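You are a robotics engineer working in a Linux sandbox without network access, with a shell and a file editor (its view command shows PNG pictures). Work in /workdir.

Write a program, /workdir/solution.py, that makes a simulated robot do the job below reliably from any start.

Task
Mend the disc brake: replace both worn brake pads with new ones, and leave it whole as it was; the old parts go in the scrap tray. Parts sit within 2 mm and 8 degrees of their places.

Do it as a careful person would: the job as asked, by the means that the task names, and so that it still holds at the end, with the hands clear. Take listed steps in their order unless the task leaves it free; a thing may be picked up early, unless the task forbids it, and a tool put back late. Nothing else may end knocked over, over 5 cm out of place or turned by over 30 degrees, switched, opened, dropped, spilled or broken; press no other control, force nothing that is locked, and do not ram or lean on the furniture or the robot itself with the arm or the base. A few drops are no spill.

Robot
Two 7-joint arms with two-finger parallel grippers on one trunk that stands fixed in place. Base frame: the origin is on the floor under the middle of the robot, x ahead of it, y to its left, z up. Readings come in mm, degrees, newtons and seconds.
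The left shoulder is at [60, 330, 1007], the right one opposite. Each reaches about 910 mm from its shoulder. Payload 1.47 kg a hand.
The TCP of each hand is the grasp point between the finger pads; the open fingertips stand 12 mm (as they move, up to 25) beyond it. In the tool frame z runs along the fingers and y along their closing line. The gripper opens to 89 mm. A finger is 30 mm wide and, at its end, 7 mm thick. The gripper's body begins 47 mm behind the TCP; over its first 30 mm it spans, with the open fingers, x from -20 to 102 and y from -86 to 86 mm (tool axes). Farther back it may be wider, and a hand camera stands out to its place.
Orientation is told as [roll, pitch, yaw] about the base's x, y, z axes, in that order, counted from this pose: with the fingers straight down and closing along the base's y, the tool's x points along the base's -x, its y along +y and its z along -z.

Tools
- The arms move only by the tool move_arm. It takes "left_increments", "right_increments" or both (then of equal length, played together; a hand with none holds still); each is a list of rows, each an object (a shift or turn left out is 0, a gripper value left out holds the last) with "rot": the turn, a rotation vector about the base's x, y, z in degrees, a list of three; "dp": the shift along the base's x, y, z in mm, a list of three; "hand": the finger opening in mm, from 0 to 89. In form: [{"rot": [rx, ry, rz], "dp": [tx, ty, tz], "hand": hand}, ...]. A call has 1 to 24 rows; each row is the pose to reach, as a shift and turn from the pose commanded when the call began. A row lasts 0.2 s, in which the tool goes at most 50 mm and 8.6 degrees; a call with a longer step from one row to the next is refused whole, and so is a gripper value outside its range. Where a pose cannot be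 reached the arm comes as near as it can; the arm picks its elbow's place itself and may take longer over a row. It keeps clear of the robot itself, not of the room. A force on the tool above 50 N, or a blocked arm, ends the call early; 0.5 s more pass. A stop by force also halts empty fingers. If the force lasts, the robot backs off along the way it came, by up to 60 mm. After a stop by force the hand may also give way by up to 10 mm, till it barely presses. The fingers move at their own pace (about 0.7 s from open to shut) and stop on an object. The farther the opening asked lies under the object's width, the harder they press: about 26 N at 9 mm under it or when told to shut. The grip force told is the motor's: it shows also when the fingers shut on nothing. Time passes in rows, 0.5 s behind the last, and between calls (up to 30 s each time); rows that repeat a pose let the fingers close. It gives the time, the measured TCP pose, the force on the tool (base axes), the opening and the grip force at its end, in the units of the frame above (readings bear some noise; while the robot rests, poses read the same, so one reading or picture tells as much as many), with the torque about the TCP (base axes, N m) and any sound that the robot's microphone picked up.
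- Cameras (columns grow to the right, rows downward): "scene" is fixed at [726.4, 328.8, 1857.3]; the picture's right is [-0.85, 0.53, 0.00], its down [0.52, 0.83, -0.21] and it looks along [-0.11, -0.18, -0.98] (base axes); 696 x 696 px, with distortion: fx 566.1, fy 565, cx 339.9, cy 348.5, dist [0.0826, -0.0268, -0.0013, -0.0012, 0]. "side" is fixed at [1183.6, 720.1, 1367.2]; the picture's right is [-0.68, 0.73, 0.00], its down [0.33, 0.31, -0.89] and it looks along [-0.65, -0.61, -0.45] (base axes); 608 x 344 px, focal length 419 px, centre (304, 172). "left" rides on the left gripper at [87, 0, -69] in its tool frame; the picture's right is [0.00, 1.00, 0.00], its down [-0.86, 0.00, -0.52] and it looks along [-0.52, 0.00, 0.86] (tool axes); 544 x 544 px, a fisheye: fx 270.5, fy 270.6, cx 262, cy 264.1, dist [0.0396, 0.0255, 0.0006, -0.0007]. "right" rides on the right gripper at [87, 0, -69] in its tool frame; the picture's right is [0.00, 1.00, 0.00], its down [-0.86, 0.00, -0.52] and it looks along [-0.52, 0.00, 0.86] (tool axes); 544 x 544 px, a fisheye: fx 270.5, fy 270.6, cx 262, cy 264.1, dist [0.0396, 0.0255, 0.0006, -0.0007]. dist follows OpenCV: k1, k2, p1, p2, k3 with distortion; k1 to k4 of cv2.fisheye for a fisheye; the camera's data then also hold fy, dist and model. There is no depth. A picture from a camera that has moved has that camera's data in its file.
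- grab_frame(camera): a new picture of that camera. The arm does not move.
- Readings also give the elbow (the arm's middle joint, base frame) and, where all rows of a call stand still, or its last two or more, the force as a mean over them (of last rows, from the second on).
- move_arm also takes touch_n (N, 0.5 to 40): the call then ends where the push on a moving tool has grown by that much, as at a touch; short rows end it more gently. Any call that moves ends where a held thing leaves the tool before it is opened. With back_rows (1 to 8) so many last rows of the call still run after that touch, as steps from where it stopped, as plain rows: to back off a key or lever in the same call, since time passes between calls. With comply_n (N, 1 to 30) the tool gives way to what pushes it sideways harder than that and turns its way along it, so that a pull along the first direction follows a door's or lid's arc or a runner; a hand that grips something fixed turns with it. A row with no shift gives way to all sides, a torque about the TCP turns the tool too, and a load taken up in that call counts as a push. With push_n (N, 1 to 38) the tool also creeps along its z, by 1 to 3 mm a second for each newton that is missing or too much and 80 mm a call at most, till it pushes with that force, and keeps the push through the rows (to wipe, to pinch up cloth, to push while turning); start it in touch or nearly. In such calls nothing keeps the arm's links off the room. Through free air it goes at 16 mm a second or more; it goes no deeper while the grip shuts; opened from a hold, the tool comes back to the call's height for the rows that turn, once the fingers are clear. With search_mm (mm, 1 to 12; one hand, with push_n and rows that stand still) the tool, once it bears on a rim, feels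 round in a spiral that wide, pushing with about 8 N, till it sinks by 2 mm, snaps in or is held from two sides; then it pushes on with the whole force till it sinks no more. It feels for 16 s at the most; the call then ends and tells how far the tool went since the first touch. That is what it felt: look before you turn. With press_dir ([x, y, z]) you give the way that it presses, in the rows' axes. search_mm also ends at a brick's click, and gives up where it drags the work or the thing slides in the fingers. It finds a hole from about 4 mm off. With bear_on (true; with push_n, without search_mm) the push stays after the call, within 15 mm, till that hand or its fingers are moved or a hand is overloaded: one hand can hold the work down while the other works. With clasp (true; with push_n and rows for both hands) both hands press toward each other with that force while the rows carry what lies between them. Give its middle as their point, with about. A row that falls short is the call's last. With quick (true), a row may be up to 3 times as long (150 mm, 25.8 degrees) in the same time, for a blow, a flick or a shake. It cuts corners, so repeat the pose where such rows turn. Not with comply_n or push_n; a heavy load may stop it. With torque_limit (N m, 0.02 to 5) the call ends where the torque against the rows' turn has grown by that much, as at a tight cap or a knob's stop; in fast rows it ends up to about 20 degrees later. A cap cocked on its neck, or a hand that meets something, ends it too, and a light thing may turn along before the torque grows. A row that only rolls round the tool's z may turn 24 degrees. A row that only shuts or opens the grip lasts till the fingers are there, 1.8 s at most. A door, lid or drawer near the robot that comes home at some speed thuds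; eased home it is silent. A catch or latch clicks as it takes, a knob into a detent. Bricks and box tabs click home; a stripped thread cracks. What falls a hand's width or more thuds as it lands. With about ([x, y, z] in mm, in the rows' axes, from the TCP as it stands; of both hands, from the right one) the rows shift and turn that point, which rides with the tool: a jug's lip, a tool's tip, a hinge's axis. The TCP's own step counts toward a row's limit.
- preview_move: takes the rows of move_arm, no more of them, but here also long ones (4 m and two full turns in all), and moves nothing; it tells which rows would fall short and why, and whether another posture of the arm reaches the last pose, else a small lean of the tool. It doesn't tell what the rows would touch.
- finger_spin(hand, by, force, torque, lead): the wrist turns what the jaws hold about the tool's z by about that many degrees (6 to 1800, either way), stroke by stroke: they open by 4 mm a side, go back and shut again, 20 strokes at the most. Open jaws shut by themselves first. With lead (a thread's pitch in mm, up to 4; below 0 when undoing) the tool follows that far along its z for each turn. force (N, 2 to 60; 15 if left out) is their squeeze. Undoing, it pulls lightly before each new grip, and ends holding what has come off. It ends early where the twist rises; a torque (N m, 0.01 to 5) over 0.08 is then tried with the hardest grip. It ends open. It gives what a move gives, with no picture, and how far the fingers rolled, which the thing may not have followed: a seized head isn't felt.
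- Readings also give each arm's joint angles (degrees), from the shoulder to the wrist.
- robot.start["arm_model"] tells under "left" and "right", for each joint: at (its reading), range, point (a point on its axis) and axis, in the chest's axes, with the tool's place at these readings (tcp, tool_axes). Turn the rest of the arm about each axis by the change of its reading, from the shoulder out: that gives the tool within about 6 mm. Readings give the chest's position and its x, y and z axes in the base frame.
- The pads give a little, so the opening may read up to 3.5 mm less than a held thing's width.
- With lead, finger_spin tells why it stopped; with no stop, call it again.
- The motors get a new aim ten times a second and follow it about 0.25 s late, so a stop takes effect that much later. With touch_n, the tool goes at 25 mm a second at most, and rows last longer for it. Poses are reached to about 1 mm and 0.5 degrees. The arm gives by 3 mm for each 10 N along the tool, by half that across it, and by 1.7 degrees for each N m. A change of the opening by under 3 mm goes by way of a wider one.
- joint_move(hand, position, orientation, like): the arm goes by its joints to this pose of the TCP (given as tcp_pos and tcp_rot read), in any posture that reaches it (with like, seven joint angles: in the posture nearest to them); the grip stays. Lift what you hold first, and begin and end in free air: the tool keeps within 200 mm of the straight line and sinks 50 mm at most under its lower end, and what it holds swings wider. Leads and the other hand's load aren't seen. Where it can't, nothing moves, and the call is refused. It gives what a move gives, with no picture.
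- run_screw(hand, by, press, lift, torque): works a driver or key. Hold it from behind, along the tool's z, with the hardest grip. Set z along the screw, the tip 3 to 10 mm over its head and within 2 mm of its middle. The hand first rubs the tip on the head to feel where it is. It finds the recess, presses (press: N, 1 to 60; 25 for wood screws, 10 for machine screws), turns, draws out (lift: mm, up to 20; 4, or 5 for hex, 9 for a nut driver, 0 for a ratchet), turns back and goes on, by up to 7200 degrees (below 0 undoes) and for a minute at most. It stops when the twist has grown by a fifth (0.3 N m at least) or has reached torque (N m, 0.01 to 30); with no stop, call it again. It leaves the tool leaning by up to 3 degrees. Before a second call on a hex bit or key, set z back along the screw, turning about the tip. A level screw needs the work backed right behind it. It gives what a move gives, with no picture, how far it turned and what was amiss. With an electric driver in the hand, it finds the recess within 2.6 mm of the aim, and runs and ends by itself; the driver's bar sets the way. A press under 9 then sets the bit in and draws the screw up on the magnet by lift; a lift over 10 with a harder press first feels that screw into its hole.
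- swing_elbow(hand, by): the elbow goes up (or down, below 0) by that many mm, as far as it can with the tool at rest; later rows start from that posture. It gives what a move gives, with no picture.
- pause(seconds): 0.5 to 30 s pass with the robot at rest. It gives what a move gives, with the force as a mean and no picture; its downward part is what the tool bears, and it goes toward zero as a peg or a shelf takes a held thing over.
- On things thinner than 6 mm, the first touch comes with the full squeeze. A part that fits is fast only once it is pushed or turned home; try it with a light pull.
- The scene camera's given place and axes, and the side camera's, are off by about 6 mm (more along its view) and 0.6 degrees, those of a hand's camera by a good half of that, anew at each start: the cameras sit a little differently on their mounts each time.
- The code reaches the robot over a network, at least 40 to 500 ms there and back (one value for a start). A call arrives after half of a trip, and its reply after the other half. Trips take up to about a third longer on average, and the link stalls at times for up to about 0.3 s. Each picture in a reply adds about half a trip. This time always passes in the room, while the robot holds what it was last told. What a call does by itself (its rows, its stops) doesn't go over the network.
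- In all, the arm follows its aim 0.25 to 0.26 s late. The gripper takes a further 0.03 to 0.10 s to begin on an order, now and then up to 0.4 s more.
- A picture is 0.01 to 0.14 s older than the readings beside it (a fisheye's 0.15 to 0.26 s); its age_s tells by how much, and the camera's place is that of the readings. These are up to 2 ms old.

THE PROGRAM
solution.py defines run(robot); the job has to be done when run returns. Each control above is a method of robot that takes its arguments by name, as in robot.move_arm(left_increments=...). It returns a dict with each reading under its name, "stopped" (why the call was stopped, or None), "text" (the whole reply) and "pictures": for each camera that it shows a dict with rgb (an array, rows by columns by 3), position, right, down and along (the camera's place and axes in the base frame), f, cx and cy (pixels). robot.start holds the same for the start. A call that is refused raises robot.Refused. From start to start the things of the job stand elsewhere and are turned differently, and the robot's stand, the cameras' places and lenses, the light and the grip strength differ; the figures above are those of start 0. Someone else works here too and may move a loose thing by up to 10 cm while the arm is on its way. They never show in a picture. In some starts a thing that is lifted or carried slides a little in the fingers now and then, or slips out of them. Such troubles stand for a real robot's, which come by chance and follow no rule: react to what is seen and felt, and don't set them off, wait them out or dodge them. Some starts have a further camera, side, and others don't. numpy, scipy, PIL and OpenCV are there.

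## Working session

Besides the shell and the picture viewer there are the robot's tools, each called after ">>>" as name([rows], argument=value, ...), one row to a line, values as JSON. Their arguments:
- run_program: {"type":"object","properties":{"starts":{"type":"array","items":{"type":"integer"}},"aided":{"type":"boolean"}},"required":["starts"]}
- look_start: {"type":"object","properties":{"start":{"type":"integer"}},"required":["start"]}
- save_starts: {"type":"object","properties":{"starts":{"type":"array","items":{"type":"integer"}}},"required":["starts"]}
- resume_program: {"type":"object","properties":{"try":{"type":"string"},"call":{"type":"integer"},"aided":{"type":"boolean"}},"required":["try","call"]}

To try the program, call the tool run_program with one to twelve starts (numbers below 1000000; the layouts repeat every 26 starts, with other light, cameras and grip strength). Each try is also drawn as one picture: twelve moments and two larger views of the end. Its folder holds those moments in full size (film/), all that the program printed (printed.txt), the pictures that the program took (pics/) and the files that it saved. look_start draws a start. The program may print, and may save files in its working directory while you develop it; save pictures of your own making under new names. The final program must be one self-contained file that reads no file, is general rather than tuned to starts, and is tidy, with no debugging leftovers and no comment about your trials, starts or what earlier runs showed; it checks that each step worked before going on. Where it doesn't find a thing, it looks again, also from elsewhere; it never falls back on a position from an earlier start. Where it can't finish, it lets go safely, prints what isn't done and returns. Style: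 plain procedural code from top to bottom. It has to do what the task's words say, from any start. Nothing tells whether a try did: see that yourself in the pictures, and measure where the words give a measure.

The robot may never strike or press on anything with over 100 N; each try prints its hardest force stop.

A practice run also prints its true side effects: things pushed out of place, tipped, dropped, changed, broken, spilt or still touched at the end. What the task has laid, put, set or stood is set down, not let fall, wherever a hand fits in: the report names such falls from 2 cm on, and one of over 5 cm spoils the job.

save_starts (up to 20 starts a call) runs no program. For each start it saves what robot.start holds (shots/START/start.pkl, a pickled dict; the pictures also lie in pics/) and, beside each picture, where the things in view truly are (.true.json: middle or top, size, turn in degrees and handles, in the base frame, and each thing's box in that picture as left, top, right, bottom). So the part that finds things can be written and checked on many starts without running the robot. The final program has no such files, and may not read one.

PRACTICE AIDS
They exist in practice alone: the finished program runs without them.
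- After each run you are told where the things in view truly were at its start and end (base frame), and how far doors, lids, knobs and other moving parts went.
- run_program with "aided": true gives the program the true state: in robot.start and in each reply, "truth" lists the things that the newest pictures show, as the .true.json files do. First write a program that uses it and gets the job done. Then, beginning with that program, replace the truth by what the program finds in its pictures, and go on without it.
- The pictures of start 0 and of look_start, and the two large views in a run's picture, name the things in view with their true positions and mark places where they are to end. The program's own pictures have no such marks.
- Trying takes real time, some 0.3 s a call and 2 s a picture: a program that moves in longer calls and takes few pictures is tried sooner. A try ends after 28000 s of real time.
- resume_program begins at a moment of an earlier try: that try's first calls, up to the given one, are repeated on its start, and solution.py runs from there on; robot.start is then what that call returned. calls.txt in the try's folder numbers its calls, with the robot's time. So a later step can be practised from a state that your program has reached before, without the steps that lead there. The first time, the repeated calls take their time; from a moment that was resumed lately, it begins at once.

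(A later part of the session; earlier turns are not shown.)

```bash
cd /workdir; python3 -c "
import json,glob,pickle
for s in range(26):
    th={}
    allt=[]
    for f in glob.glob(f'shots/{s}/pics/*.true.json'):
        for t in json.load(open(f))['things']:
            t=dict(t); t.pop('box',None)
            if t not in allt: allt.append(t)
    st=pickle.load(open(f'shots/{s}/start.pkl','rb'))
    P=st['pictures']
    print('---',s, st['left_tcp_pos'], st['right_tcp_pos'], st['chest position'], P['scene']['position'], list(P), P['scene']['rgb'].shape, P['left']['rgb'].shape, P['left']['f'], P['left'].get('model'))
    for t in sorted(allt,key=lambda t:t['name']):
        if 'trigger' in t['name'] or t['name']=='scrap': continue
        print('  ',t['name'],t.get('centre',t.get('top')),t.get('size'),t.get('yaw'),t.get('tilt'),t.get('foot_top_z'))
"
```

```text
--- 0 [368.7, 132.1, 1169.7] [372.3, -121.1, 1117.2] [0.2, -0.1, 1007.1] [ 726.4  328.8 1857.3] ['scene', 'right', 'left', 'side'] (696, 696, 3) (544, 544, 3) 270.5 fisheye
   leaflet [548.0, 409.0, 953.0] [420.0, 193.0, 265.0] -94.0 0 [820.0, 1085.0]
   new brake pad [560.0, -63.0, 835.0] [34.0, 14.0, 42.0] 117.0 95 [826.0, 844.0]
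   new brake pad [593.0, 40.0, 833.0] [34.0, 14.0, 42.0] 117.0 113 [818.0, 848.0]
   pad pin [544.0, 10.0, 915.0] [11.0, 11.0, 47.0] -90.0 90 [909.0, 921.0]
   pad spacer [550.0, 10.0, 920.0] [28.0, 14.0, 52.0] -90.0 0 [894.0, 946.0]
   scrap tray [427.0, 24.0, 835.0] [110.0, 80.0, 30.0] 36.0 0 [820.0, 850.0]
   spray bottle [770.0, -140.0, 932.0] [99.0, 52.0, 225.0] 110.0 0 [820.0, 1045.0]
   worn brake pad [560.0, 10.0, 911.0] [34.0, 13.0, 42.0] -90.0 0 [890.0, 932.0]
   worn brake pad [540.0, 10.0, 911.0] [34.0, 13.0, 42.0] 90.0 0 [890.0, 932.0]
--- 1 [341.5, 191.4, 1197.3] [318.1, -38.8, 1152.8] [0.0, -0.0, 1007.0] [ 539.7  228.4 1825.9] ['scene', 'right', 'left', 'side'] (696, 696, 3) (544, 544, 3) 270.5 fisheye
   leaflet [504.0, 421.0, 953.0] [420.0, 193.0, 265.0] -88.0 0 [820.0, 1085.0]
   new brake pad [380.0, 137.0, 832.0] [34.0, 14.0, 42.0] 108.0 100 [818.0, 846.0]
   new brake pad [272.0, -100.0, 835.0] [34.0, 14.0, 42.0] -28.0 95 [826.0, 844.0]
   pad pin [394.0, 60.0, 915.0] [11.0, 11.0, 47.0] -90.0 90 [909.0, 921.0]
   pad spacer [400.0, 60.0, 920.0] [28.0, 14.0, 52.0] -90.0 0 [894.0, 946.0]
   scrap tray [285.0, 195.0, 835.0] [110.0, 80.0, 30.0] -90.0 0 [820.0, 850.0]
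   spray bottle [620.0, -90.0, 932.0] [99.0, 52.0, 225.0] 110.0 0 [820.0, 1045.0]
   worn brake pad [410.0, 60.0, 911.0] [34.0, 13.0, 42.0] -90.0 0 [890.0, 932.0]
   worn brake pad [390.0, 60.0, 911.0] [34.0, 13.0, 42.0] 90.0 0 [890.0, 932.0]
--- 2 [378.6, 100.1, 1152.7] [338.6, -196.6, 1186.8] [-0.1, 0.0, 1007.0] [1085.2  -85.  1871.3] ['scene', 'right', 'left', 'side'] (696, 696, 3) (544, 544, 3) 270.5 fisheye
   new brake pad [689.0, -63.0, 835.0] [34.0, 14.0, 42.0] -37.0 95 [826.0, 844.0]
   new brake pad [481.0, 1.0, 828.0] [34.0, 14.0, 42.0] -179.0 72 [810.0, 847.0]
   pad pin [660.0, -95.0, 915.0] [11.0, 11.0, 47.0] 180.0 90 [909.0, 921.0]
   pad spacer [660.0, -100.0, 920.0] [28.0, 14.0, 52.0] 180.0 0 [894.0, 946.0]
   spray bottle [510.0, -320.0, 932.0] [99.0, 52.0, 225.0] 20.0 0 [820.0, 1045.0]
   worn brake pad [660.0, -110.0, 911.0] [34.0, 13.0, 42.0] 180.0 0 [890.0, 932.0]
   worn brake pad [660.0, -91.0, 911.0] [34.0, 13.0, 42.0] 0.0 0 [890.0, 932.0]
--- 3 [362.6, 148.1, 1207.8] [380.5, -92.6, 1168.1] [-0.1, -0.0, 1007.0] [ 859.7  126.6 1907.1] ['scene', 'right', 'left', 'side'] (696, 696, 3) (544, 544, 3) 270.5 fisheye
   new brake pad [530.0, -38.0, 827.0] [34.0, 14.0, 42.0] 163.0 95 [818.0, 836.0]
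   new brake pad [482.0, 148.0, 831.0] [34.0, 14.0, 42.0] 47.0 82 [820.0, 843.0]
   pad pin [660.0, 55.0, 915.0] [11.0, 11.0, 47.0] 180.0 90 [909.0, 921.0]
   pad spacer [660.0, 50.0, 920.0] [28.0, 14.0, 52.0] 180.0 0 [894.0, 946.0]
   parts brush [560.0, -310.0, 837.0] [95.0, 36.0, 34.0] -170.0 0 [820.0, 854.0]
   spray bottle [510.0, -170.0, 932.0] [99.0, 52.0, 225.0] 20.0 0 [820.0, 1045.0]
   worn brake pad [660.0, 40.0, 911.0] [34.0, 13.0, 42.0] 180.0 0 [890.0, 932.0]
   worn brake pad [660.0, 59.0, 911.0] [34.0, 13.0, 42.0] 0.0 0 [890.0, 932.0]
--- 4 [389.9, -38.8, 1080.8] [354.3, -496.2, 1206.2] [0.1, 0.1, 1006.9] [ 730.9 -305.9 1915.1] ['scene', 'right', 'left', 'side'] (696, 696, 3) (544, 544, 3) 270.5 fisheye
   new brake pad [678.0, -405.0, 827.0] [34.0, 14.0, 42.0] 32.0 95 [818.0, 836.0]
   new brake pad [615.0, -253.0, 826.0] [34.0, 14.0, 42.0] -80.0 86 [818.0, 835.0]
   pad pin [577.0, -427.0, 915.0] [11.0, 11.0, 47.0] 135.0 90 [909.0, 921.0]
   pad spacer [573.0, -431.0, 920.0] [28.0, 14.0, 52.0] 135.0 0 [894.0, 946.0]
   parts brush [247.0, -615.0, 837.0] [95.0, 36.0, 34.0] 145.0 0 [820.0, 854.0]
   scrap tray [435.0, -392.0, 835.0] [110.0, 80.0, 30.0] 136.0 0 [820.0, 850.0]
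   spray bottle [311.0, -481.0, 932.0] [99.0, 52.0, 225.0] -25.0 0 [820.0, 1045.0]
   worn brake pad [566.0, -438.0, 911.0] [34.0, 13.0, 42.0] 135.0 0 [890.0, 932.0]
   worn brake pad [580.0, -425.0, 911.0] [34.0, 13.0, 42.0] -45.0 0 [890.0, 932.0]
--- 5 [368.6, 131.8, 1194.1] [347.8, -180.0, 1112.8] [0.1, -0.1, 1007.1] [ 776.5  543.4 2165.1] ['scene', 'right', 'left', 'side'] (696, 696, 3) (544, 544, 3) 270.5 fisheye
   new brake pad [605.0, 34.0, 827.0] [34.0, 14.0, 42.0] 5.0 95 [818.0, 836.0]
   new brake pad [573.0, -70.0, 835.0] [34.0, 14.0, 42.0] 155.0 95 [826.0, 844.0]
   pad pin [660.0, -45.0, 915.0] [11.0, 11.0, 47.0] 180.0 90 [909.0, 921.0]
   pad spacer [660.0, -50.0, 920.0] [28.0, 14.0, 52.0] 180.0 0 [894.0, 946.0]
   parts brush [560.0, -410.0, 837.0] [95.0, 36.0, 34.0] -170.0 0 [820.0, 854.0]
   spray bottle [510.0, -270.0, 932.0] [99.0, 52.0, 225.0] 20.0 0 [820.0, 1045.0]
   worn brake pad [660.0, -60.0, 911.0] [34.0, 13.0, 42.0] 180.0 0 [890.0, 932.0]
   worn brake pad [660.0, -41.0, 911.0] [34.0, 13.0, 42.0] 0.0 0 [890.0, 932.0]
--- 6 [356.6, 161.4, 1174.0] [351.3, -172.7, 1192.1] [0.0, 0.1, 1006.9] [ 458.3  141.2 1881.1] ['scene', 'right', 'left', 'side'] (696, 696, 3) (544, 544, 3) 270.5 fisheye
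   leaflet [626.0, 304.0, 953.0] [420.0, 193.0, 265.0] -89.0 0 [820.0, 1085.0]
   new brake pad [400.0, -171.0, 833.0] [34.0, 14.0, 42.0] 40.0 112 [818.0, 848.0]
   new brake pad [612.0, -136.0, 827.0] [34.0, 14.0, 42.0] 74.0 95 [818.0, 836.0]
   pad pin [544.0, 10.0, 915.0] [11.0, 11.0, 47.0] -90.0 90 [909.0, 921.0]
   pad spacer [550.0, 10.0, 920.0] [28.0, 14.0, 52.0] -90.0 0 [894.0, 946.0]
   scrap tray [435.0, 145.0, 835.0] [110.0, 80.0, 30.0] -90.0 0 [820.0, 850.0]
   worn brake pad [560.0, 10.0, 911.0] [34.0, 13.0, 42.0] -90.0 0 [890.0, 932.0]
   worn brake pad [540.0, 10.0, 911.0] [34.0, 13.0, 42.0] 90.0 0 [890.0, 932.0]
--- 7 [342.1, 190.5, 1126.7] [373.7, -116.6, 1159.3] [0.1, -0.0, 1007.1] [ 665.5  300.1 1850.8] ['scene', 'right', 'left', 'side'] (696, 696, 3) (544, 544, 3) 270.5 fisheye
   leaflet [605.0, 382.0, 953.0] [420.0, 193.0, 265.0] -98.0 0 [820.0, 1085.0]
   new brake pad [586.0, -124.0, 831.0] [34.0, 14.0, 42.0] -176.0 93 [818.0, 845.0]
   new brake pad [447.0, 37.0, 827.0] [34.0, 14.0, 42.0] 99.0 95 [818.0, 836.0]
   pad pin [544.0, 10.0, 915.0] [11.0, 11.0, 47.0] -90.0 90 [909.0, 921.0]
   pad spacer [550.0, 10.0, 920.0] [28.0, 14.0, 52.0] -90.0 0 [894.0, 946.0]
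   scrap tray [435.0, 145.0, 835.0] [110.0, 80.0, 30.0] -90.0 0 [820.0, 850.0]
   worn brake pad [560.0, 10.0, 911.0] [34.0, 13.0, 42.0] -90.0 0 [890.0, 932.0]
   worn brake pad [540.0, 10.0, 911.0] [34.0, 13.0, 42.0] 90.0 0 [890.0, 932.0]
--- 8 [390.5, 28.7, 1080.8] [293.9, -259.1, 1203.9] [-0.0, -0.1, 1006.9] [ -21.3  -13.  1499. ] ['scene', 'right', 'left', 'side'] (696, 696, 3) (544, 544, 3) 270.5 fisheye
   leaflet [527.0, 163.0, 953.0] [420.0, 193.0, 265.0] -84.0 0 [820.0, 1085.0]
   new brake pad [584.0, -235.0, 833.0] [34.0, 14.0, 42.0] -79.0 90 [826.0, 840.0]
   new brake pad [458.0, -146.0, 827.0] [34.0, 14.0, 42.0] -61.0 95 [818.0, 836.0]
   pad pin [544.0, -190.0, 915.0] [11.0, 11.0, 47.0] -90.0 90 [909.0, 921.0]
   pad spacer [550.0, -190.0, 920.0] [28.0, 14.0, 52.0] -90.0 0 [894.0, 946.0]
   scrap tray [636.0, -144.0, 835.0] [110.0, 80.0, 30.0] 87.0 0 [820.0, 850.0]
   worn brake pad [560.0, -190.0, 911.0] [34.0, 13.0, 42.0] -90.0 0 [890.0, 932.0]
   worn brake pad [540.0, -190.0, 911.0] [34.0, 13.0, 42.0] 90.0 0 [890.0, 932.0]
--- 9 [349.4, 176.7, 1142.3] [369.0, -131.2, 1126.9] [0.2, -0.1, 1007.1] [ 558.5   20.3 1861.8] ['scene', 'right', 'left', 'side'] (696, 696, 3) (544, 544, 3) 270.5 fisheye
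   new brake pad [487.0, -136.0, 833.0] [34.0, 14.0, 42.0] -131.0 109 [818.0, 848.0]
   new brake pad [543.0, 5.0, 827.0] [34.0, 14.0, 42.0] -90.0 95 [818.0, 836.0]
   pad pin [644.0, 10.0, 915.0] [11.0, 11.0, 47.0] -90.0 90 [909.0, 921.0]
   pad spacer [650.0, 10.0, 920.0] [28.0, 14.0, 52.0] -90.0 0 [894.0, 946.0]
   scrap tray [535.0, 145.0, 835.0] [110.0, 80.0, 30.0] -90.0 0 [820.0, 850.0]
   worn brake pad [660.0, 10.0, 911.0] [34.0, 13.0, 42.0] -90.0 0 [890.0, 932.0]
   worn brake pad [640.0, 10.0, 911.0] [34.0, 13.0, 42.0] 90.0 0 [890.0, 932.0]
--- 10 [374.4, 114.7, 1184.5] [354.0, -167.0, 1137.8] [-0.1, -0.1, 1007.0] [ 736.4    3.6 1827. ] ['scene', 'right', 'left', 'side'] (696, 696, 3) (544, 544, 3) 270.5 fisheye
   new brake pad [470.0, -137.0, 835.0] [34.0, 14.0, 42.0] 56.0 95 [826.0, 844.0]
   new brake pad [473.0, -9.0, 827.0] [34.0, 14.0, 42.0] 129.0 95 [818.0, 836.0]
   pad pin [533.0, -95.0, 915.0] [11.0, 11.0, 47.0] -135.0 90 [909.0, 921.0]
   pad spacer [537.0, -99.0, 920.0] [28.0, 14.0, 52.0] -135.0 0 [894.0, 946.0]
   scrap tray [552.0, 78.0, 835.0] [110.0, 80.0, 30.0] -135.0 0 [820.0, 850.0]
   spray bottle [587.0, -361.0, 932.0] [99.0, 52.0, 225.0] 65.0 0 [820.0, 1045.0]
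   worn brake pad [544.0, -106.0, 911.0] [34.0, 13.0, 42.0] -135.0 0 [890.0, 932.0]
   worn brake pad [531.0, -92.0, 911.0] [34.0, 13.0, 42.0] 45.0 0 [890.0, 932.0]
--- 11 [372.7, 120.3, 1115.9] [344.7, -185.5, 1110.8] [0.1, -0.1, 1007.0] [1078.8   37.3 1847.6] ['scene', 'right', 'left', 'side'] (696, 696, 3) (544, 544, 3) 270.5 fisheye
   new brake pad [483.0, -62.0, 833.0] [34.0, 14.0, 42.0] -70.0 114 [818.0, 848.0]
   new brake pad [539.0, -140.0, 831.0] [34.0, 14.0, 42.0] -75.0 94 [818.0, 844.0]
   pad pin [660.0, -95.0, 915.0] [11.0, 11.0, 47.0] 180.0 90 [909.0, 921.0]
   pad spacer [660.0, -100.0, 920.0] [28.0, 14.0, 52.0] 180.0 0 [894.0, 946.0]
   parts brush [560.0, -460.0, 837.0] [95.0, 36.0, 34.0] -170.0 0 [820.0, 854.0]
   scrap tray [677.0, 10.0, 835.0] [110.0, 80.0, 30.0] -80.0 0 [820.0, 850.0]
   spray bottle [510.0, -320.0, 932.0] [99.0, 52.0, 225.0] 20.0 0 [820.0, 1045.0]
   worn brake pad [660.0, -110.0, 911.0] [34.0, 13.0, 42.0] 180.0 0 [890.0, 932.0]
   worn brake pad [660.0, -91.0, 911.0] [34.0, 13.0, 42.0] 0.0 0 [890.0, 932.0]
--- 12 [371.4, 123.3, 1195.4] [358.5, -157.5, 1173.9] [0.1, 0.0, 1006.9] [ 438.3  372.6 1866.7] ['scene', 'right', 'left', 'side'] (696, 696, 3) (544, 544, 3) 270.5 fisheye
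   new brake pad [740.0, -105.0, 827.0] [34.0, 14.0, 42.0] -95.0 95 [818.0, 836.0]
   new brake pad [621.0, 117.0, 827.0] [34.0, 14.0, 42.0] -108.0 95 [818.0, 836.0]
   pad pin [644.0, 10.0, 915.0] [11.0, 11.0, 47.0] -90.0 90 [909.0, 921.0]
   pad spacer [650.0, 10.0, 920.0] [28.0, 14.0, 52.0] -90.0 0 [894.0, 946.0]
   scrap tray [513.0, -7.0, 835.0] [110.0, 80.0, 30.0] 172.0 0 [820.0, 850.0]
   worn brake pad [660.0, 10.0, 911.0] [34.0, 13.0, 42.0] -90.0 0 [890.0, 932.0]
   worn brake pad [640.0, 10.0, 911.0] [34.0, 13.0, 42.0] 90.0 0 [890.0, 932.0]
--- 13 [355.6, 164.3, 1200.6] [344.3, -186.1, 1156.8] [0.2, 0.1, 1007.0] [ 433.7  -40.  1836.2] ['scene', 'right', 'left', 'side'] (696, 696, 3) (544, 544, 3) 270.5 fisheye
   leaflet [537.0, 301.0, 953.0] [420.0, 193.0, 265.0] -87.0 0 [820.0, 1085.0]
   new brake pad [373.0, -8.0, 827.0] [34.0, 14.0, 42.0] -179.0 95 [818.0, 836.0]
   new brake pad [539.0, -118.0, 831.0] [34.0, 14.0, 42.0] 164.0 93 [818.0, 845.0]
   pad pin [494.0, -40.0, 915.0] [11.0, 11.0, 47.0] -90.0 90 [909.0, 921.0]
   pad spacer [500.0, -40.0, 920.0] [28.0, 14.0, 52.0] -90.0 0 [894.0, 946.0]
   scrap tray [385.0, 95.0, 835.0] [110.0, 80.0, 30.0] -90.0 0 [820.0, 850.0]
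   spray bottle [720.0, -190.0, 932.0] [99.0, 52.0, 225.0] 110.0 0 [820.0, 1045.0]
   worn brake pad [510.0, -40.0, 911.0] [34.0, 13.0, 42.0] -90.0 0 [890.0, 932.0]
   worn brake pad [490.0, -40.0, 911.0] [34.0, 13.0, 42.0] 90.0 0 [890.0, 932.0]
--- 14 [356.8, 161.4, 1101.8] [351.0, -173.7, 1204.0] [-0.0, 0.1, 1007.1] [  96.6   43.1 2132.6] ['scene', 'right', 'left', 'side'] (696, 696, 3) (544, 544, 3) 270.5 fisheye
   leaflet [673.0, 334.0, 953.0] [420.0, 193.0, 265.0] -76.0 0 [820.0, 1085.0]
   new brake pad [572.0, 43.0, 831.0] [34.0, 14.0, 42.0] 165.0 107 [818.0, 844.0]
   new brake pad [539.0, -129.0, 831.0] [34.0, 14.0, 42.0] -66.0 72 [818.0, 845.0]
   pad pin [594.0, -40.0, 915.0] [11.0, 11.0, 47.0] -90.0 90 [909.0, 921.0]
   pad spacer [600.0, -40.0, 920.0] [28.0, 14.0, 52.0] -90.0 0 [894.0, 946.0]
   scrap tray [485.0, 95.0, 835.0] [110.0, 80.0, 30.0] -90.0 0 [820.0, 850.0]
   worn brake pad [610.0, -40.0, 911.0] [34.0, 13.0, 42.0] -90.0 0 [890.0, 932.0]
   worn brake pad [590.0, -40.0, 911.0] [34.0, 13.0, 42.0] 90.0 0 [890.0, 932.0]
--- 15 [350.5, 174.7, 1105.4] [364.6, -142.5, 1146.4] [0.1, -0.0, 1006.7] [ 501.4   38.4 1865.2] ['scene', 'right', 'left', 'side'] (696, 696, 3) (544, 544, 3) 270.5 fisheye
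   leaflet [423.0, 416.0, 953.0] [420.0, 193.0, 265.0] -76.0 0 [820.0, 1085.0]
   new brake pad [434.0, 137.0, 827.0] [34.0, 14.0, 42.0] -39.0 95 [818.0, 836.0]
   new brake pad [528.0, -110.0, 827.0] [34.0, 14.0, 42.0] 26.0 95 [818.0, 836.0]
   pad pin [444.0, 10.0, 915.0] [11.0, 11.0, 47.0] -90.0 90 [909.0, 921.0]
   pad spacer [450.0, 10.0, 920.0] [28.0, 14.0, 52.0] -90.0 0 [894.0, 946.0]
   scrap tray [335.0, 145.0, 835.0] [110.0, 80.0, 30.0] -90.0 0 [820.0, 850.0]
   spray bottle [670.0, -140.0, 932.0] [99.0, 52.0, 225.0] 110.0 0 [820.0, 1045.0]
   worn brake pad [460.0, 10.0, 911.0] [34.0, 13.0, 42.0] -90.0 0 [890.0, 932.0]
   worn brake pad [440.0, 10.0, 911.0] [34.0, 13.0, 42.0] 90.0 0 [890.0, 932.0]
--- 16 [377.4, 104.1, 1167.4] [357.3, -160.7, 1174.7] [0.0, 0.0, 1007.1] [ 385.9   15.6 1809. ] ['scene', 'right', 'left', 'side'] (696, 696, 3) (544, 544, 3) 270.5 fisheye
   leaflet [455.0, 340.0, 953.0] [420.0, 193.0, 265.0] -84.0 0 [820.0, 1085.0]
   new brake pad [358.0, -102.0, 835.0] [34.0, 14.0, 42.0] 15.0 95 [826.0, 844.0]
   new brake pad [421.0, 61.0, 827.0] [34.0, 14.0, 42.0] 3.0 95 [818.0, 836.0]
   pad pin [394.0, -40.0, 915.0] [11.0, 11.0, 47.0] -90.0 90 [909.0, 921.0]
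   pad spacer [400.0, -40.0, 920.0] [28.0, 14.0, 52.0] -90.0 0 [894.0, 946.0]
   scrap tray [285.0, 95.0, 835.0] [110.0, 80.0, 30.0] -90.0 0 [820.0, 850.0]
   spray bottle [620.0, -190.0, 932.0] [99.0, 52.0, 225.0] 110.0 0 [820.0, 1045.0]
   worn brake pad [410.0, -40.0, 911.0] [34.0, 13.0, 42.0] -90.0 0 [890.0, 932.0]
   worn brake pad [390.0, -40.0, 911.0] [34.0, 13.0, 42.0] 90.0 0 [890.0, 932.0]
--- 17 [371.7, 122.3, 1197.0] [335.9, -201.0, 1138.9] [0.1, -0.0, 1006.8] [ 539.2   -7.1 1805.3] ['scene', 'right', 'left', 'side'] (696, 696, 3) (544, 544, 3) 270.5 fisheye
   leaflet [559.0, 332.0, 953.0] [420.0, 193.0, 265.0] -76.0 0 [820.0, 1085.0]
   new brake pad [405.0, -32.0, 827.0] [34.0, 14.0, 42.0] 34.0 95 [818.0, 836.0]
   new brake pad [509.0, -110.0, 835.0] [34.0, 14.0, 42.0] -85.0 95 [826.0, 844.0]
   pad pin [494.0, -40.0, 915.0] [11.0, 11.0, 47.0] -90.0 90 [909.0, 921.0]
   pad spacer [500.0, -40.0, 920.0] [28.0, 14.0, 52.0] -90.0 0 [894.0, 946.0]
   scrap tray [385.0, 95.0, 835.0] [110.0, 80.0, 30.0] -90.0 0 [820.0, 850.0]
   spray bottle [720.0, -190.0, 932.0] [99.0, 52.0, 225.0] 110.0 0 [820.0, 1045.0]
   worn brake pad [510.0, -40.0, 911.0] [34.0, 13.0, 42.0] -90.0 0 [890.0, 932.0]
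   worn brake pad [490.0, -40.0, 911.0] [34.0, 13.0, 42.0] 90.0 0 [890.0, 932.0]
--- 18 [339.6, 194.6, 1184.0] [365.0, -142.0, 1156.1] [-0.0, 0.1, 1007.1] [ 602.6  294.5 1827.9] ['scene', 'right', 'left', 'side'] (696, 696, 3) (544, 544, 3) 270.5 fisheye
   new brake pad [607.0, -3.0, 849.0] [34.0, 14.0, 42.0] -64.0 6 [826.0, 871.0]
   new brake pad [455.0, -130.0, 830.0] [34.0, 14.0, 42.0] 123.0 90 [819.0, 841.0]
   pad pin [594.0, 60.0, 915.0] [11.0, 11.0, 47.0] -90.0 90 [909.0, 921.0]
   pad spacer [600.0, 60.0, 920.0] [28.0, 14.0, 52.0] -90.0 0 [894.0, 946.0]
   scrap tray [485.0, 195.0, 835.0] [110.0, 80.0, 30.0] -90.0 0 [820.0, 850.0]
   worn brake pad [610.0, 60.0, 911.0] [34.0, 13.0, 42.0] -90.0 0 [890.0, 932.0]
   worn brake pad [590.0, 60.0, 911.0] [34.0, 13.0, 42.0] 90.0 0 [890.0, 932.0]
--- 19 [363.0, 147.1, 1113.8] [346.1, -183.0, 1153.5] [0.1, 0.2, 1007.1] [ 575.1  371.2 1852.3] ['scene', 'right', 'left', 'side'] (696, 696, 3) (544, 544, 3) 270.5 fisheye
   new brake pad [687.0, 48.0, 827.0] [34.0, 14.0, 42.0] 20.0 95 [818.0, 836.0]
   new brake pad [623.0, -31.0, 827.0] [34.0, 14.0, 42.0] 174.0 95 [818.0, 836.0]
   pad pin [660.0, -95.0, 915.0] [11.0, 11.0, 47.0] 180.0 90 [909.0, 921.0]
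   pad spacer [660.0, -100.0, 920.0] [28.0, 14.0, 52.0] 180.0 0 [894.0, 946.0]
   spray bottle [510.0, -320.0, 932.0] [99.0, 52.0, 225.0] 20.0 0 [820.0, 1045.0]
   worn brake pad [660.0, -110.0, 911.0] [34.0, 13.0, 42.0] 180.0 0 [890.0, 932.0]
   worn brake pad [660.0, -91.0, 911.0] [34.0, 13.0, 42.0] 0.0 0 [890.0, 932.0]
--- 20 [357.1, 160.9, 1106.0] [351.3, -173.2, 1190.6] [-0.0, -0.0, 1006.9] [ 545.1  423.1 1798. ] ['scene', 'right', 'left', 'side'] (696, 696, 3) (544, 544, 3) 270.5 fisheye
   leaflet [472.0, 387.0, 953.0] [420.0, 193.0, 265.0] -87.0 0 [820.0, 1085.0]
   new brake pad [420.0, -47.0, 835.0] [34.0, 14.0, 42.0] 76.0 95 [826.0, 844.0]
   new brake pad [537.0, -10.0, 827.0] [34.0, 14.0, 42.0] 7.0 95 [818.0, 836.0]
   pad pin [444.0, 10.0, 915.0] [11.0, 11.0, 47.0] -90.0 90 [909.0, 921.0]
   pad spacer [450.0, 10.0, 920.0] [28.0, 14.0, 52.0] -90.0 0 [894.0, 946.0]
   scrap tray [335.0, 145.0, 835.0] [110.0, 80.0, 30.0] -90.0 0 [820.0, 850.0]
   spray bottle [670.0, -140.0, 932.0] [99.0, 52.0, 225.0] 110.0 0 [820.0, 1045.0]
   worn brake pad [460.0, 10.0, 911.0] [34.0, 13.0, 42.0] -90.0 0 [890.0, 932.0]
   worn brake pad [440.0, 10.0, 911.0] [34.0, 13.0, 42.0] 90.0 0 [890.0, 932.0]
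--- 21 [363.1, 146.6, 1149.5] [356.5, -162.1, 1199.5] [-0.0, -0.0, 1007.1] [ 414.5  -23.8 1866.3] ['scene', 'right', 'left', 'side'] (696, 696, 3) (544, 544, 3) 270.5 fisheye
   new brake pad [660.0, -166.0, 827.0] [34.0, 14.0, 42.0] 21.0 95 [818.0, 836.0]
   new brake pad [597.0, -129.0, 827.0] [34.0, 14.0, 42.0] -111.0 95 [818.0, 836.0]
   pad pin [660.0, -45.0, 915.0] [11.0, 11.0, 47.0] 180.0 90 [909.0, 921.0]
   pad spacer [660.0, -50.0, 920.0] [28.0, 14.0, 52.0] 180.0 0 [894.0, 946.0]
   spray bottle [510.0, -270.0, 932.0] [99.0, 52.0, 225.0] 20.0 0 [820.0, 1045.0]
   worn brake pad [660.0, -60.0, 911.0] [34.0, 13.0, 42.0] 180.0 0 [890.0, 932.0]
   worn brake pad [660.0, -41.0, 911.0] [34.0, 13.0, 42.0] 0.0 0 [890.0, 932.0]
--- 22 [316.4, -51.7, 1194.2] [357.0, -531.9, 1154.8] [-0.1, 0.0, 1007.1] [ 504.8 -264.  1926.1] ['scene', 'right', 'left', 'side'] (696, 696, 3) (544, 544, 3) 270.5 fisheye
   new brake pad [471.0, -574.0, 827.0] [34.0, 14.0, 42.0] -128.0 95 [818.0, 836.0]
   new brake pad [414.0, -268.0, 833.0] [34.0, 14.0, 42.0] -3.0 83 [819.0, 846.0]
   pad pin [471.0, -463.0, 915.0] [11.0, 11.0, 47.0] 135.0 90 [909.0, 921.0]
   pad spacer [467.0, -467.0, 920.0] [28.0, 14.0, 52.0] 135.0 0 [894.0, 946.0]
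   parts brush [141.0, -651.0, 837.0] [95.0, 36.0, 34.0] 145.0 0 [820.0, 854.0]
   scrap tray [562.0, -401.0, 835.0] [110.0, 80.0, 30.0] 178.0 0 [820.0, 850.0]
   slide gauge [374.0, -814.0, 826.0] [220.0, 58.0, 12.0] 135.0 0 [820.0, 832.0]
   spray bottle [205.0, -516.0, 932.0] [99.0, 52.0, 225.0] -25.0 0 [820.0, 1045.0]
   worn brake pad [460.0, -473.0, 911.0] [34.0, 13.0, 42.0] 135.0 0 [890.0, 932.0]
   worn brake pad [473.0, -460.0, 911.0] [34.0, 13.0, 42.0] -45.0 0 [890.0, 932.0]
--- 23 [394.5, 242.0, 1114.4] [374.8, -114.1, 1140.6] [-0.0, 0.1, 1007.0] [ 849.   244.8 1958.8] ['scene', 'right', 'left', 'side'] (696, 696, 3) (544, 544, 3) 270.5 fisheye
   new brake pad [584.0, 164.0, 833.0] [34.0, 14.0, 42.0] -96.0 90 [826.0, 840.0]
   new brake pad [590.0, 119.0, 833.0] [34.0, 14.0, 42.0] 144.0 106 [818.0, 847.0]
   pad pin [660.0, 55.0, 915.0] [11.0, 11.0, 47.0] 180.0 90 [909.0, 921.0]
   pad spacer [660.0, 50.0, 920.0] [28.0, 14.0, 52.0] 180.0 0 [894.0, 946.0]
   parts brush [560.0, -310.0, 837.0] [95.0, 36.0, 34.0] -170.0 0 [820.0, 854.0]
   spray bottle [510.0, -170.0, 932.0] [99.0, 52.0, 225.0] 20.0 0 [820.0, 1045.0]
   worn brake pad [660.0, 40.0, 911.0] [34.0, 13.0, 42.0] 180.0 0 [890.0, 932.0]
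   worn brake pad [660.0, 59.0, 911.0] [34.0, 13.0, 42.0] 0.0 0 [890.0, 932.0]
--- 24 [367.5, 135.1, 1173.3] [366.5, -138.0, 1136.9] [0.1, -0.2, 1007.0] [ 857.4   18.3 1844.4] ['scene', 'right', 'left', 'side'] (696, 696, 3) (544, 544, 3) 270.5 fisheye
   new brake pad [626.0, -145.0, 827.0] [34.0, 14.0, 42.0] -102.0 95 [818.0, 836.0]
   new brake pad [669.0, 81.0, 827.0] [34.0, 14.0, 42.0] 36.0 95 [818.0, 836.0]
   pad pin [604.0, -24.0, 915.0] [11.0, 11.0, 47.0] -135.0 90 [909.0, 921.0]
   pad spacer [608.0, -28.0, 920.0] [28.0, 14.0, 52.0] -135.0 0 [894.0, 946.0]
   scrap tray [530.0, 52.0, 835.0] [110.0, 80.0, 30.0] -96.0 0 [820.0, 850.0]
   spray bottle [658.0, -290.0, 932.0] [99.0, 52.0, 225.0] 65.0 0 [820.0, 1045.0]
   worn brake pad [615.0, -35.0, 911.0] [34.0, 13.0, 42.0] -135.0 0 [890.0, 932.0]
   worn brake pad [601.0, -21.0, 911.0] [34.0, 13.0, 42.0] 45.0 0 [890.0, 932.0]
--- 25 [352.3, 171.0, 1187.2] [370.6, -126.1, 1126.5] [-0.0, -0.1, 1007.0] [ 477.5  265.5 1870.9] ['scene', 'right', 'left', 'side'] (696, 696, 3) (544, 544, 3) 270.5 fisheye
   new brake pad [648.0, -132.0, 843.0] [34.0, 14.0, 42.0] -81.0 35 [822.0, 864.0]
   new brake pad [570.0, -160.0, 826.0] [34.0, 14.0, 42.0] 149.0 86 [818.0, 835.0]
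   pad pin [644.0, 10.0, 915.0] [11.0, 11.0, 47.0] -90.0 90 [909.0, 921.0]
   pad spacer [650.0, 10.0, 920.0] [28.0, 14.0, 52.0] -90.0 0 [894.0, 946.0]
   scrap tray [535.0, 145.0, 835.0] [110.0, 80.0, 30.0] -90.0 0 [820.0, 850.0]
   worn brake pad [660.0, 10.0, 911.0] [34.0, 13.0, 42.0] -90.0 0 [890.0, 932.0]
   worn brake pad [640.0, 10.0, 911.0] [34.0, 13.0, 42.0] 90.0 0 [890.0, 932.0]
```

```bash
cd /workdir; mkdir -p v; cat > lib.py <<'E'
import pickle, json, glob, numpy as np, cv2
def start(s): return pickle.load(open(f'/workdir/shots/{s}/start.pkl','rb'))
def truth(s):
    allt=[]
    for f in glob.glob(f'/workdir/shots/{s}/pics/*.true.json'):
        for t in json.load(open(f))['things']:
            t=dict(t); t.pop('box',None)
            if t not in allt: allt.append(t)
    return allt
def project(c,P):
    P=np.atleast_2d(np.asarray(P,float))-np.asarray(c['position'])
    x=P@np.asarray(c['right']);y=P@np.asarray(c['down']);z=P@np.asarray(c['along'])
    fy=c.get('fy',c['f']); m=c.get('model')
    if m=='fisheye':
        r=np.hypot(x,y)+1e-12; th=np.arctan2(r,z); k=c['dist']
        td=th*(1+k[0]*th**2+k[1]*th**4+k[2]*th**6+k[3]*th**8)
        a=x/r*td;b=y/r*td
    else:
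        a=x/z;b=y/z
        if 'dist' in c:
            k=c['dist'];r2=a*a+b*b;g=1+k[0]*r2+k[1]*r2**2+k[4]*r2**3
            a,b=a*g+2*k[2]*a*b+k[3]*(r2+2*a*a), b*g+k[2]*(r2+2*b*b)+2*k[3]*a*b
    return np.stack([c['f']*a+c['cx'],fy*b+c['cy']],-1)
def save(n,rgb): cv2.imwrite(n,np.ascontiguousarray(rgb[...,::-1]))
def loadpic(p):
    c=json.load(open(p.replace('.png','.json')))
    c={k:(np.array(v) if isinstance(v,list) else v) for k,v in c.items()}
    c['rgb']=cv2.imread(p)[...,::-1].copy()
    return c
def ortho(c,ctr,half,res=2.0,z=None):
    n=int(2*half*res)
    u=(np.arange(n)-n/2+.5)/res
    X,Y=np.meshgrid(u,u)
    P=np.stack([ctr[0]-Y,ctr[1]-X,np.full_like(X,ctr[2])],-1).reshape(-1,3)
    uv=project(c,P).reshape(n,n,2).astype(np.float32)
    return cv2.remap(c['rgb'],uv[...,0],uv[...,1],cv2.INTER_CUBIC)
E
python3 -c "
from lib import *
s=start(0)['pictures']
im=s['left']['rgb'][200:430,280:544][::-1,::-1]
save('v/a.png',cv2.resize(im,None,fx=4.5,fy=4.5,interpolation=cv2.INTER_CUBIC))
ims=[]
for k in range(26):
    p=start(k)['pictures']; t=[t for t in truth(k) if t['name']=='pad spacer'][0]
    ims.append(ortho(p['scene'],[t['centre'][0],t['centre'][1],820],250,0.6))
ims+=[ims[0]*0]*4
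save('v/b.png',np.vstack([np.hstack(ims[i*6:i*6+6]) for i in range(5)]))
"
```

```text
(no output)
```

View /workdir/v/a.png

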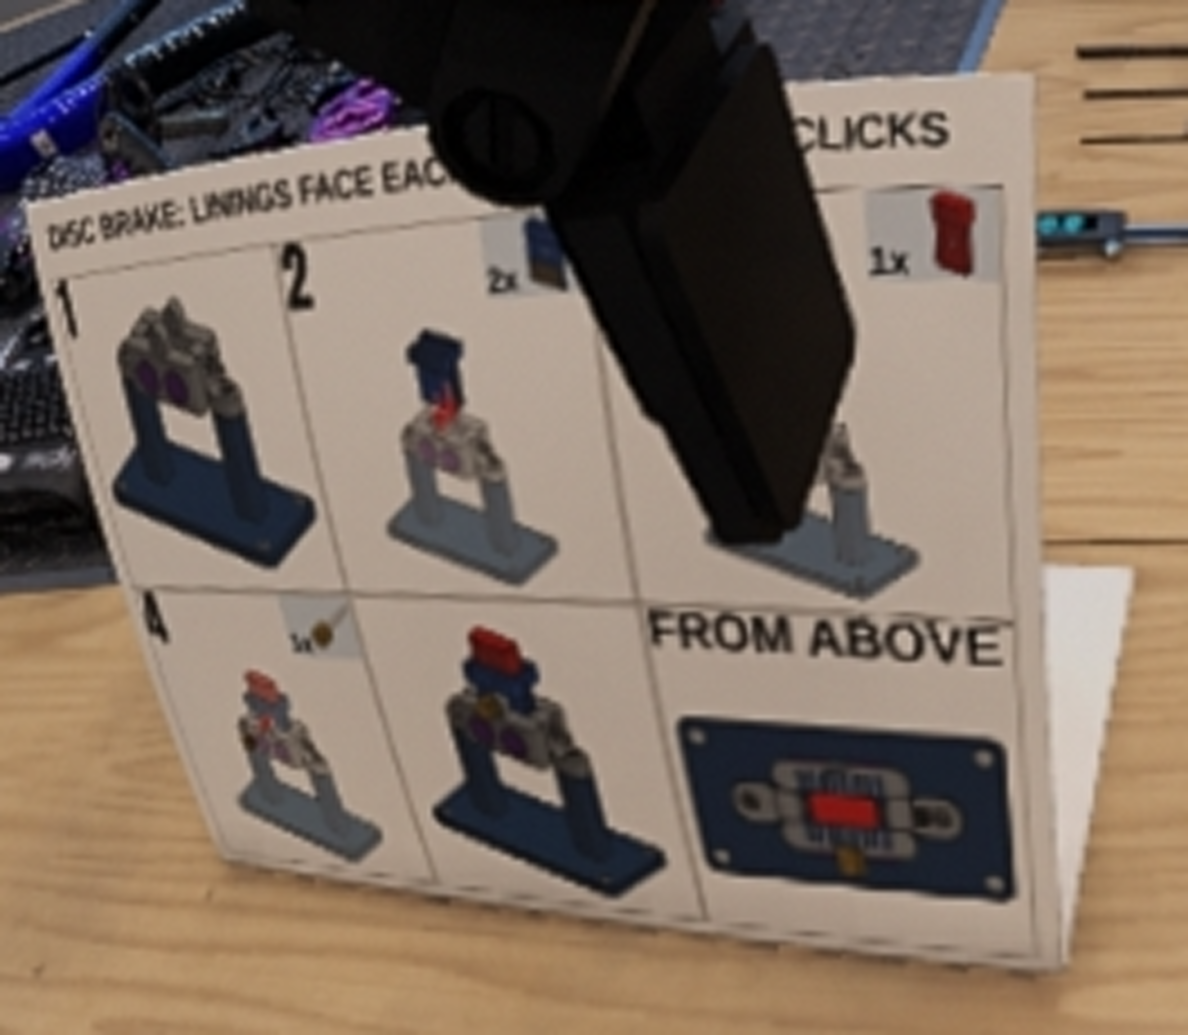

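View /workdir/v/b.png

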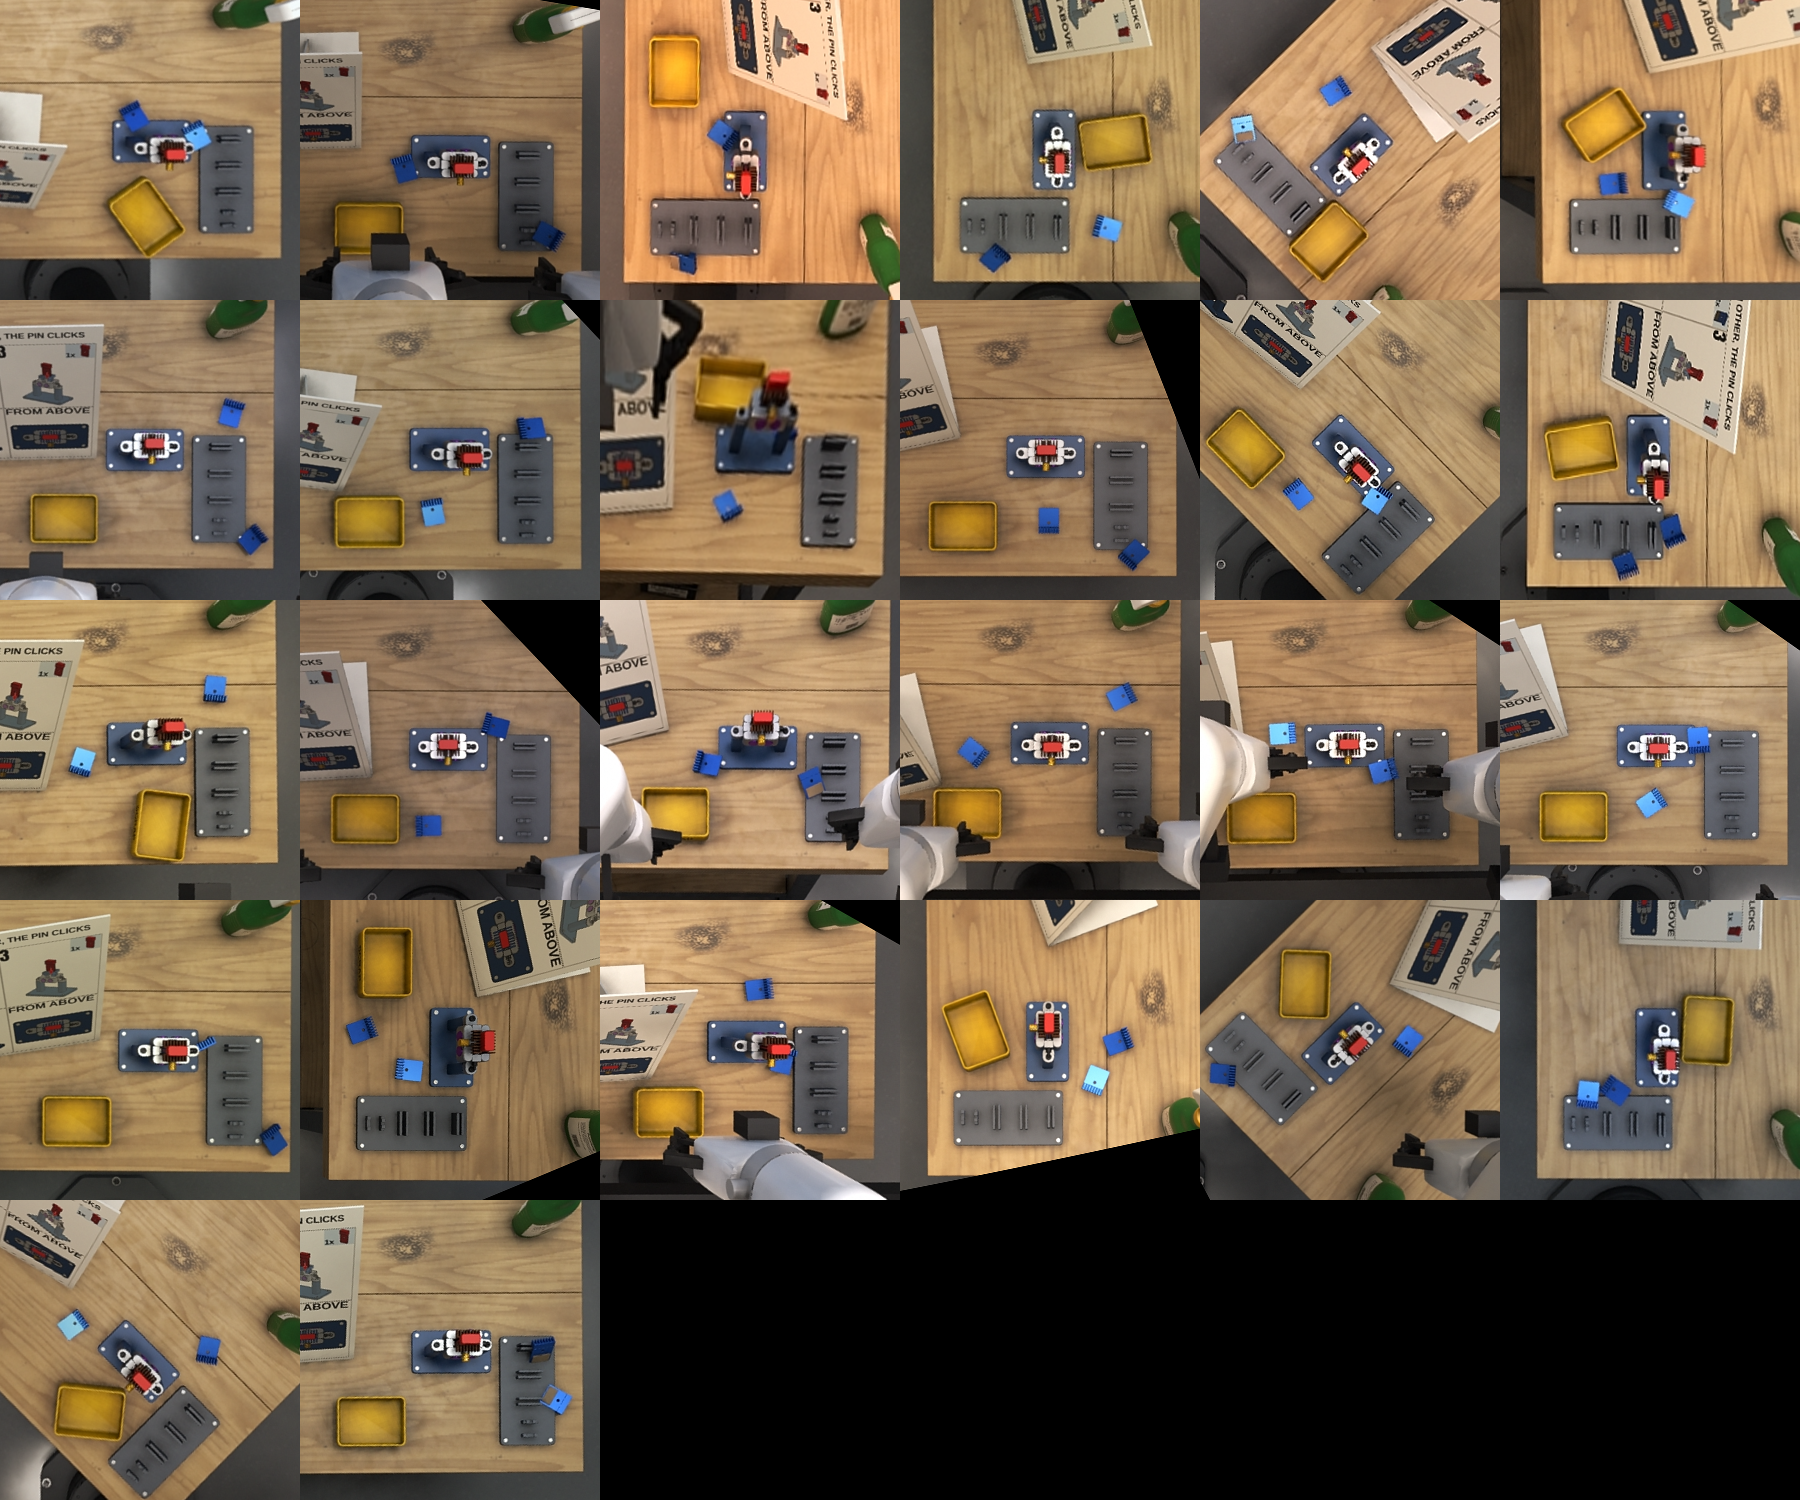

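```bash
cd /workdir; cat > base.py <<'E'
import numpy as np, time
from scipy.spatial.transform import Rotation as Rot
R0=np.diag([-1.,1,-1])
def rpy2R(r): return Rot.from_euler('xyz',r,degrees=True).as_matrix()@R0
def R2rpy(R): return Rot.from_matrix(R@R0.T).as_euler('xyz',degrees=True)
S={}
def upd(r):
    S['r']=r; return r
def pose(h):
    r=S['r']; return np.array(r[h+'_tcp_pos'],float), rpy2R(r[h+'_tcp_rot'])
def goto(robot,h,p,R,hand=None,step=45,**kw):
    p0,Ra=pose(h)
    d=np.array(p,float)-p0; rv=Rot.from_matrix(R@Ra.T).as_rotvec(degrees=True)
    n=int(max(1,np.ceil(np.linalg.norm(d)/step),np.ceil(np.linalg.norm(rv)/8)))
    done=0
    while done<n:
        m=min(24,n-done)
        rows=[]
        for i in range(1,m+1):
            row={'dp':list(map(float,d*i/n)),'rot':list(map(float,rv*i/n))}
            if hand is not None: row['hand']=hand
            rows.append(row)
        r=upd(robot.move_arm(**{h+'_increments':rows},**kw)); done+=m
        if r['stopped']: print('stopped',r['stopped']); break
    q,Rq=pose(h)
    print(h,'goto',np.round(p,1),'err',np.round(q-p,1),round(float(np.degrees(Rot.from_matrix(R@Rq.T).magnitude())),1),S['r'][h+'_joint angles'],list(r['pictures']),r['t'])
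    return r
def axes(z,y):
    z=np.array(z,float);z/=np.linalg.norm(z);y=np.array(y,float);y-=z*(y@z);y/=np.linalg.norm(y)
    return np.stack([np.cross(y,z),y,z],1)
E
cat base.py > solution.py; cat >> solution.py <<'E'
def run(robot):
    upd(robot.start)
    print([a for a in dir(robot) if not a.startswith('_')])
    goto(robot,'left',[300,300,1250],rpy2R([0,0,0]))
    print(S['r']['text'])
    h='right'
    c=np.array([550,10,920.])
    goto(robot,h,[540,10,1050],rpy2R([0,0,0]))
    r=robot.grab_frame(camera=h); print(r['text'], list(r))
    def look(target,dirv,dist,y):
        # camera looks along dirv at target
        a=np.array(dirv,float);a/=np.linalg.norm(a)
        y=np.array(y,float);y-=a*(y@a);y/=np.linalg.norm(y)
        Cb=np.stack([y,np.cross(a,y),a],1)
        Ct=np.array([[0,1,0],[-0.856,0,-0.517],[-0.517,0,0.856]]).T
        R=Cb@Ct.T
        u,_,vt=np.linalg.svd(R);R=u@vt
        p=np.array(target)-a*dist-R@np.array([87,0,-69.])
        goto(robot,h,p,R)
        robot.grab_frame(camera=h)
    goto(robot,h,[560,10,975],rpy2R([0,0,0])); robot.grab_frame(camera=h)
    goto(robot,h,[600,10,975],rpy2R([0,0,0])); robot.grab_frame(camera=h)
    goto(robot,h,[635,10,965],rpy2R([0,0,0])); robot.grab_frame(camera=h)
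    goto(robot,h,[635,10,1000],rpy2R([0,0,0]))
    goto(robot,h,[550,10,1000],rpy2R([0,0,45]))
    goto(robot,h,[555,15,970],rpy2R([0,0,45])); robot.grab_frame(camera=h)
    goto(robot,h,[550,20,970],rpy2R([0,0,90])); robot.grab_frame(camera=h)
    goto(robot,h,[550,60,970],rpy2R([0,0,90])); robot.grab_frame(camera=h)
    goto(robot,h,[550,20,1000],rpy2R([0,0,90]))
    goto(robot,h,[500,-130,950],rpy2R([0,0,0])); robot.grab_frame(camera=h)
    goto(robot,h,[500,-120,880],rpy2R([0,0,0])); robot.grab_frame(camera=h)
    goto(robot,h,[560,-120,880],rpy2R([0,0,0])); robot.grab_frame(camera=h)
    goto(robot,h,[620,-100,900],rpy2R([0,0,0])); robot.grab_frame(camera=h)
    goto(robot,h,[500,-120,900],rpy2R([0,0,0]))
    goto(robot,h,[470,-110,890],rpy2R([0,0,90])); robot.grab_frame(camera=h)
    goto(robot,h,[560,-80,890],rpy2R([0,0,90])); robot.grab_frame(camera=h)
    goto(robot,h,[500,-120,1050],rpy2R([0,0,0]))
E
```

```text
(no output)
```

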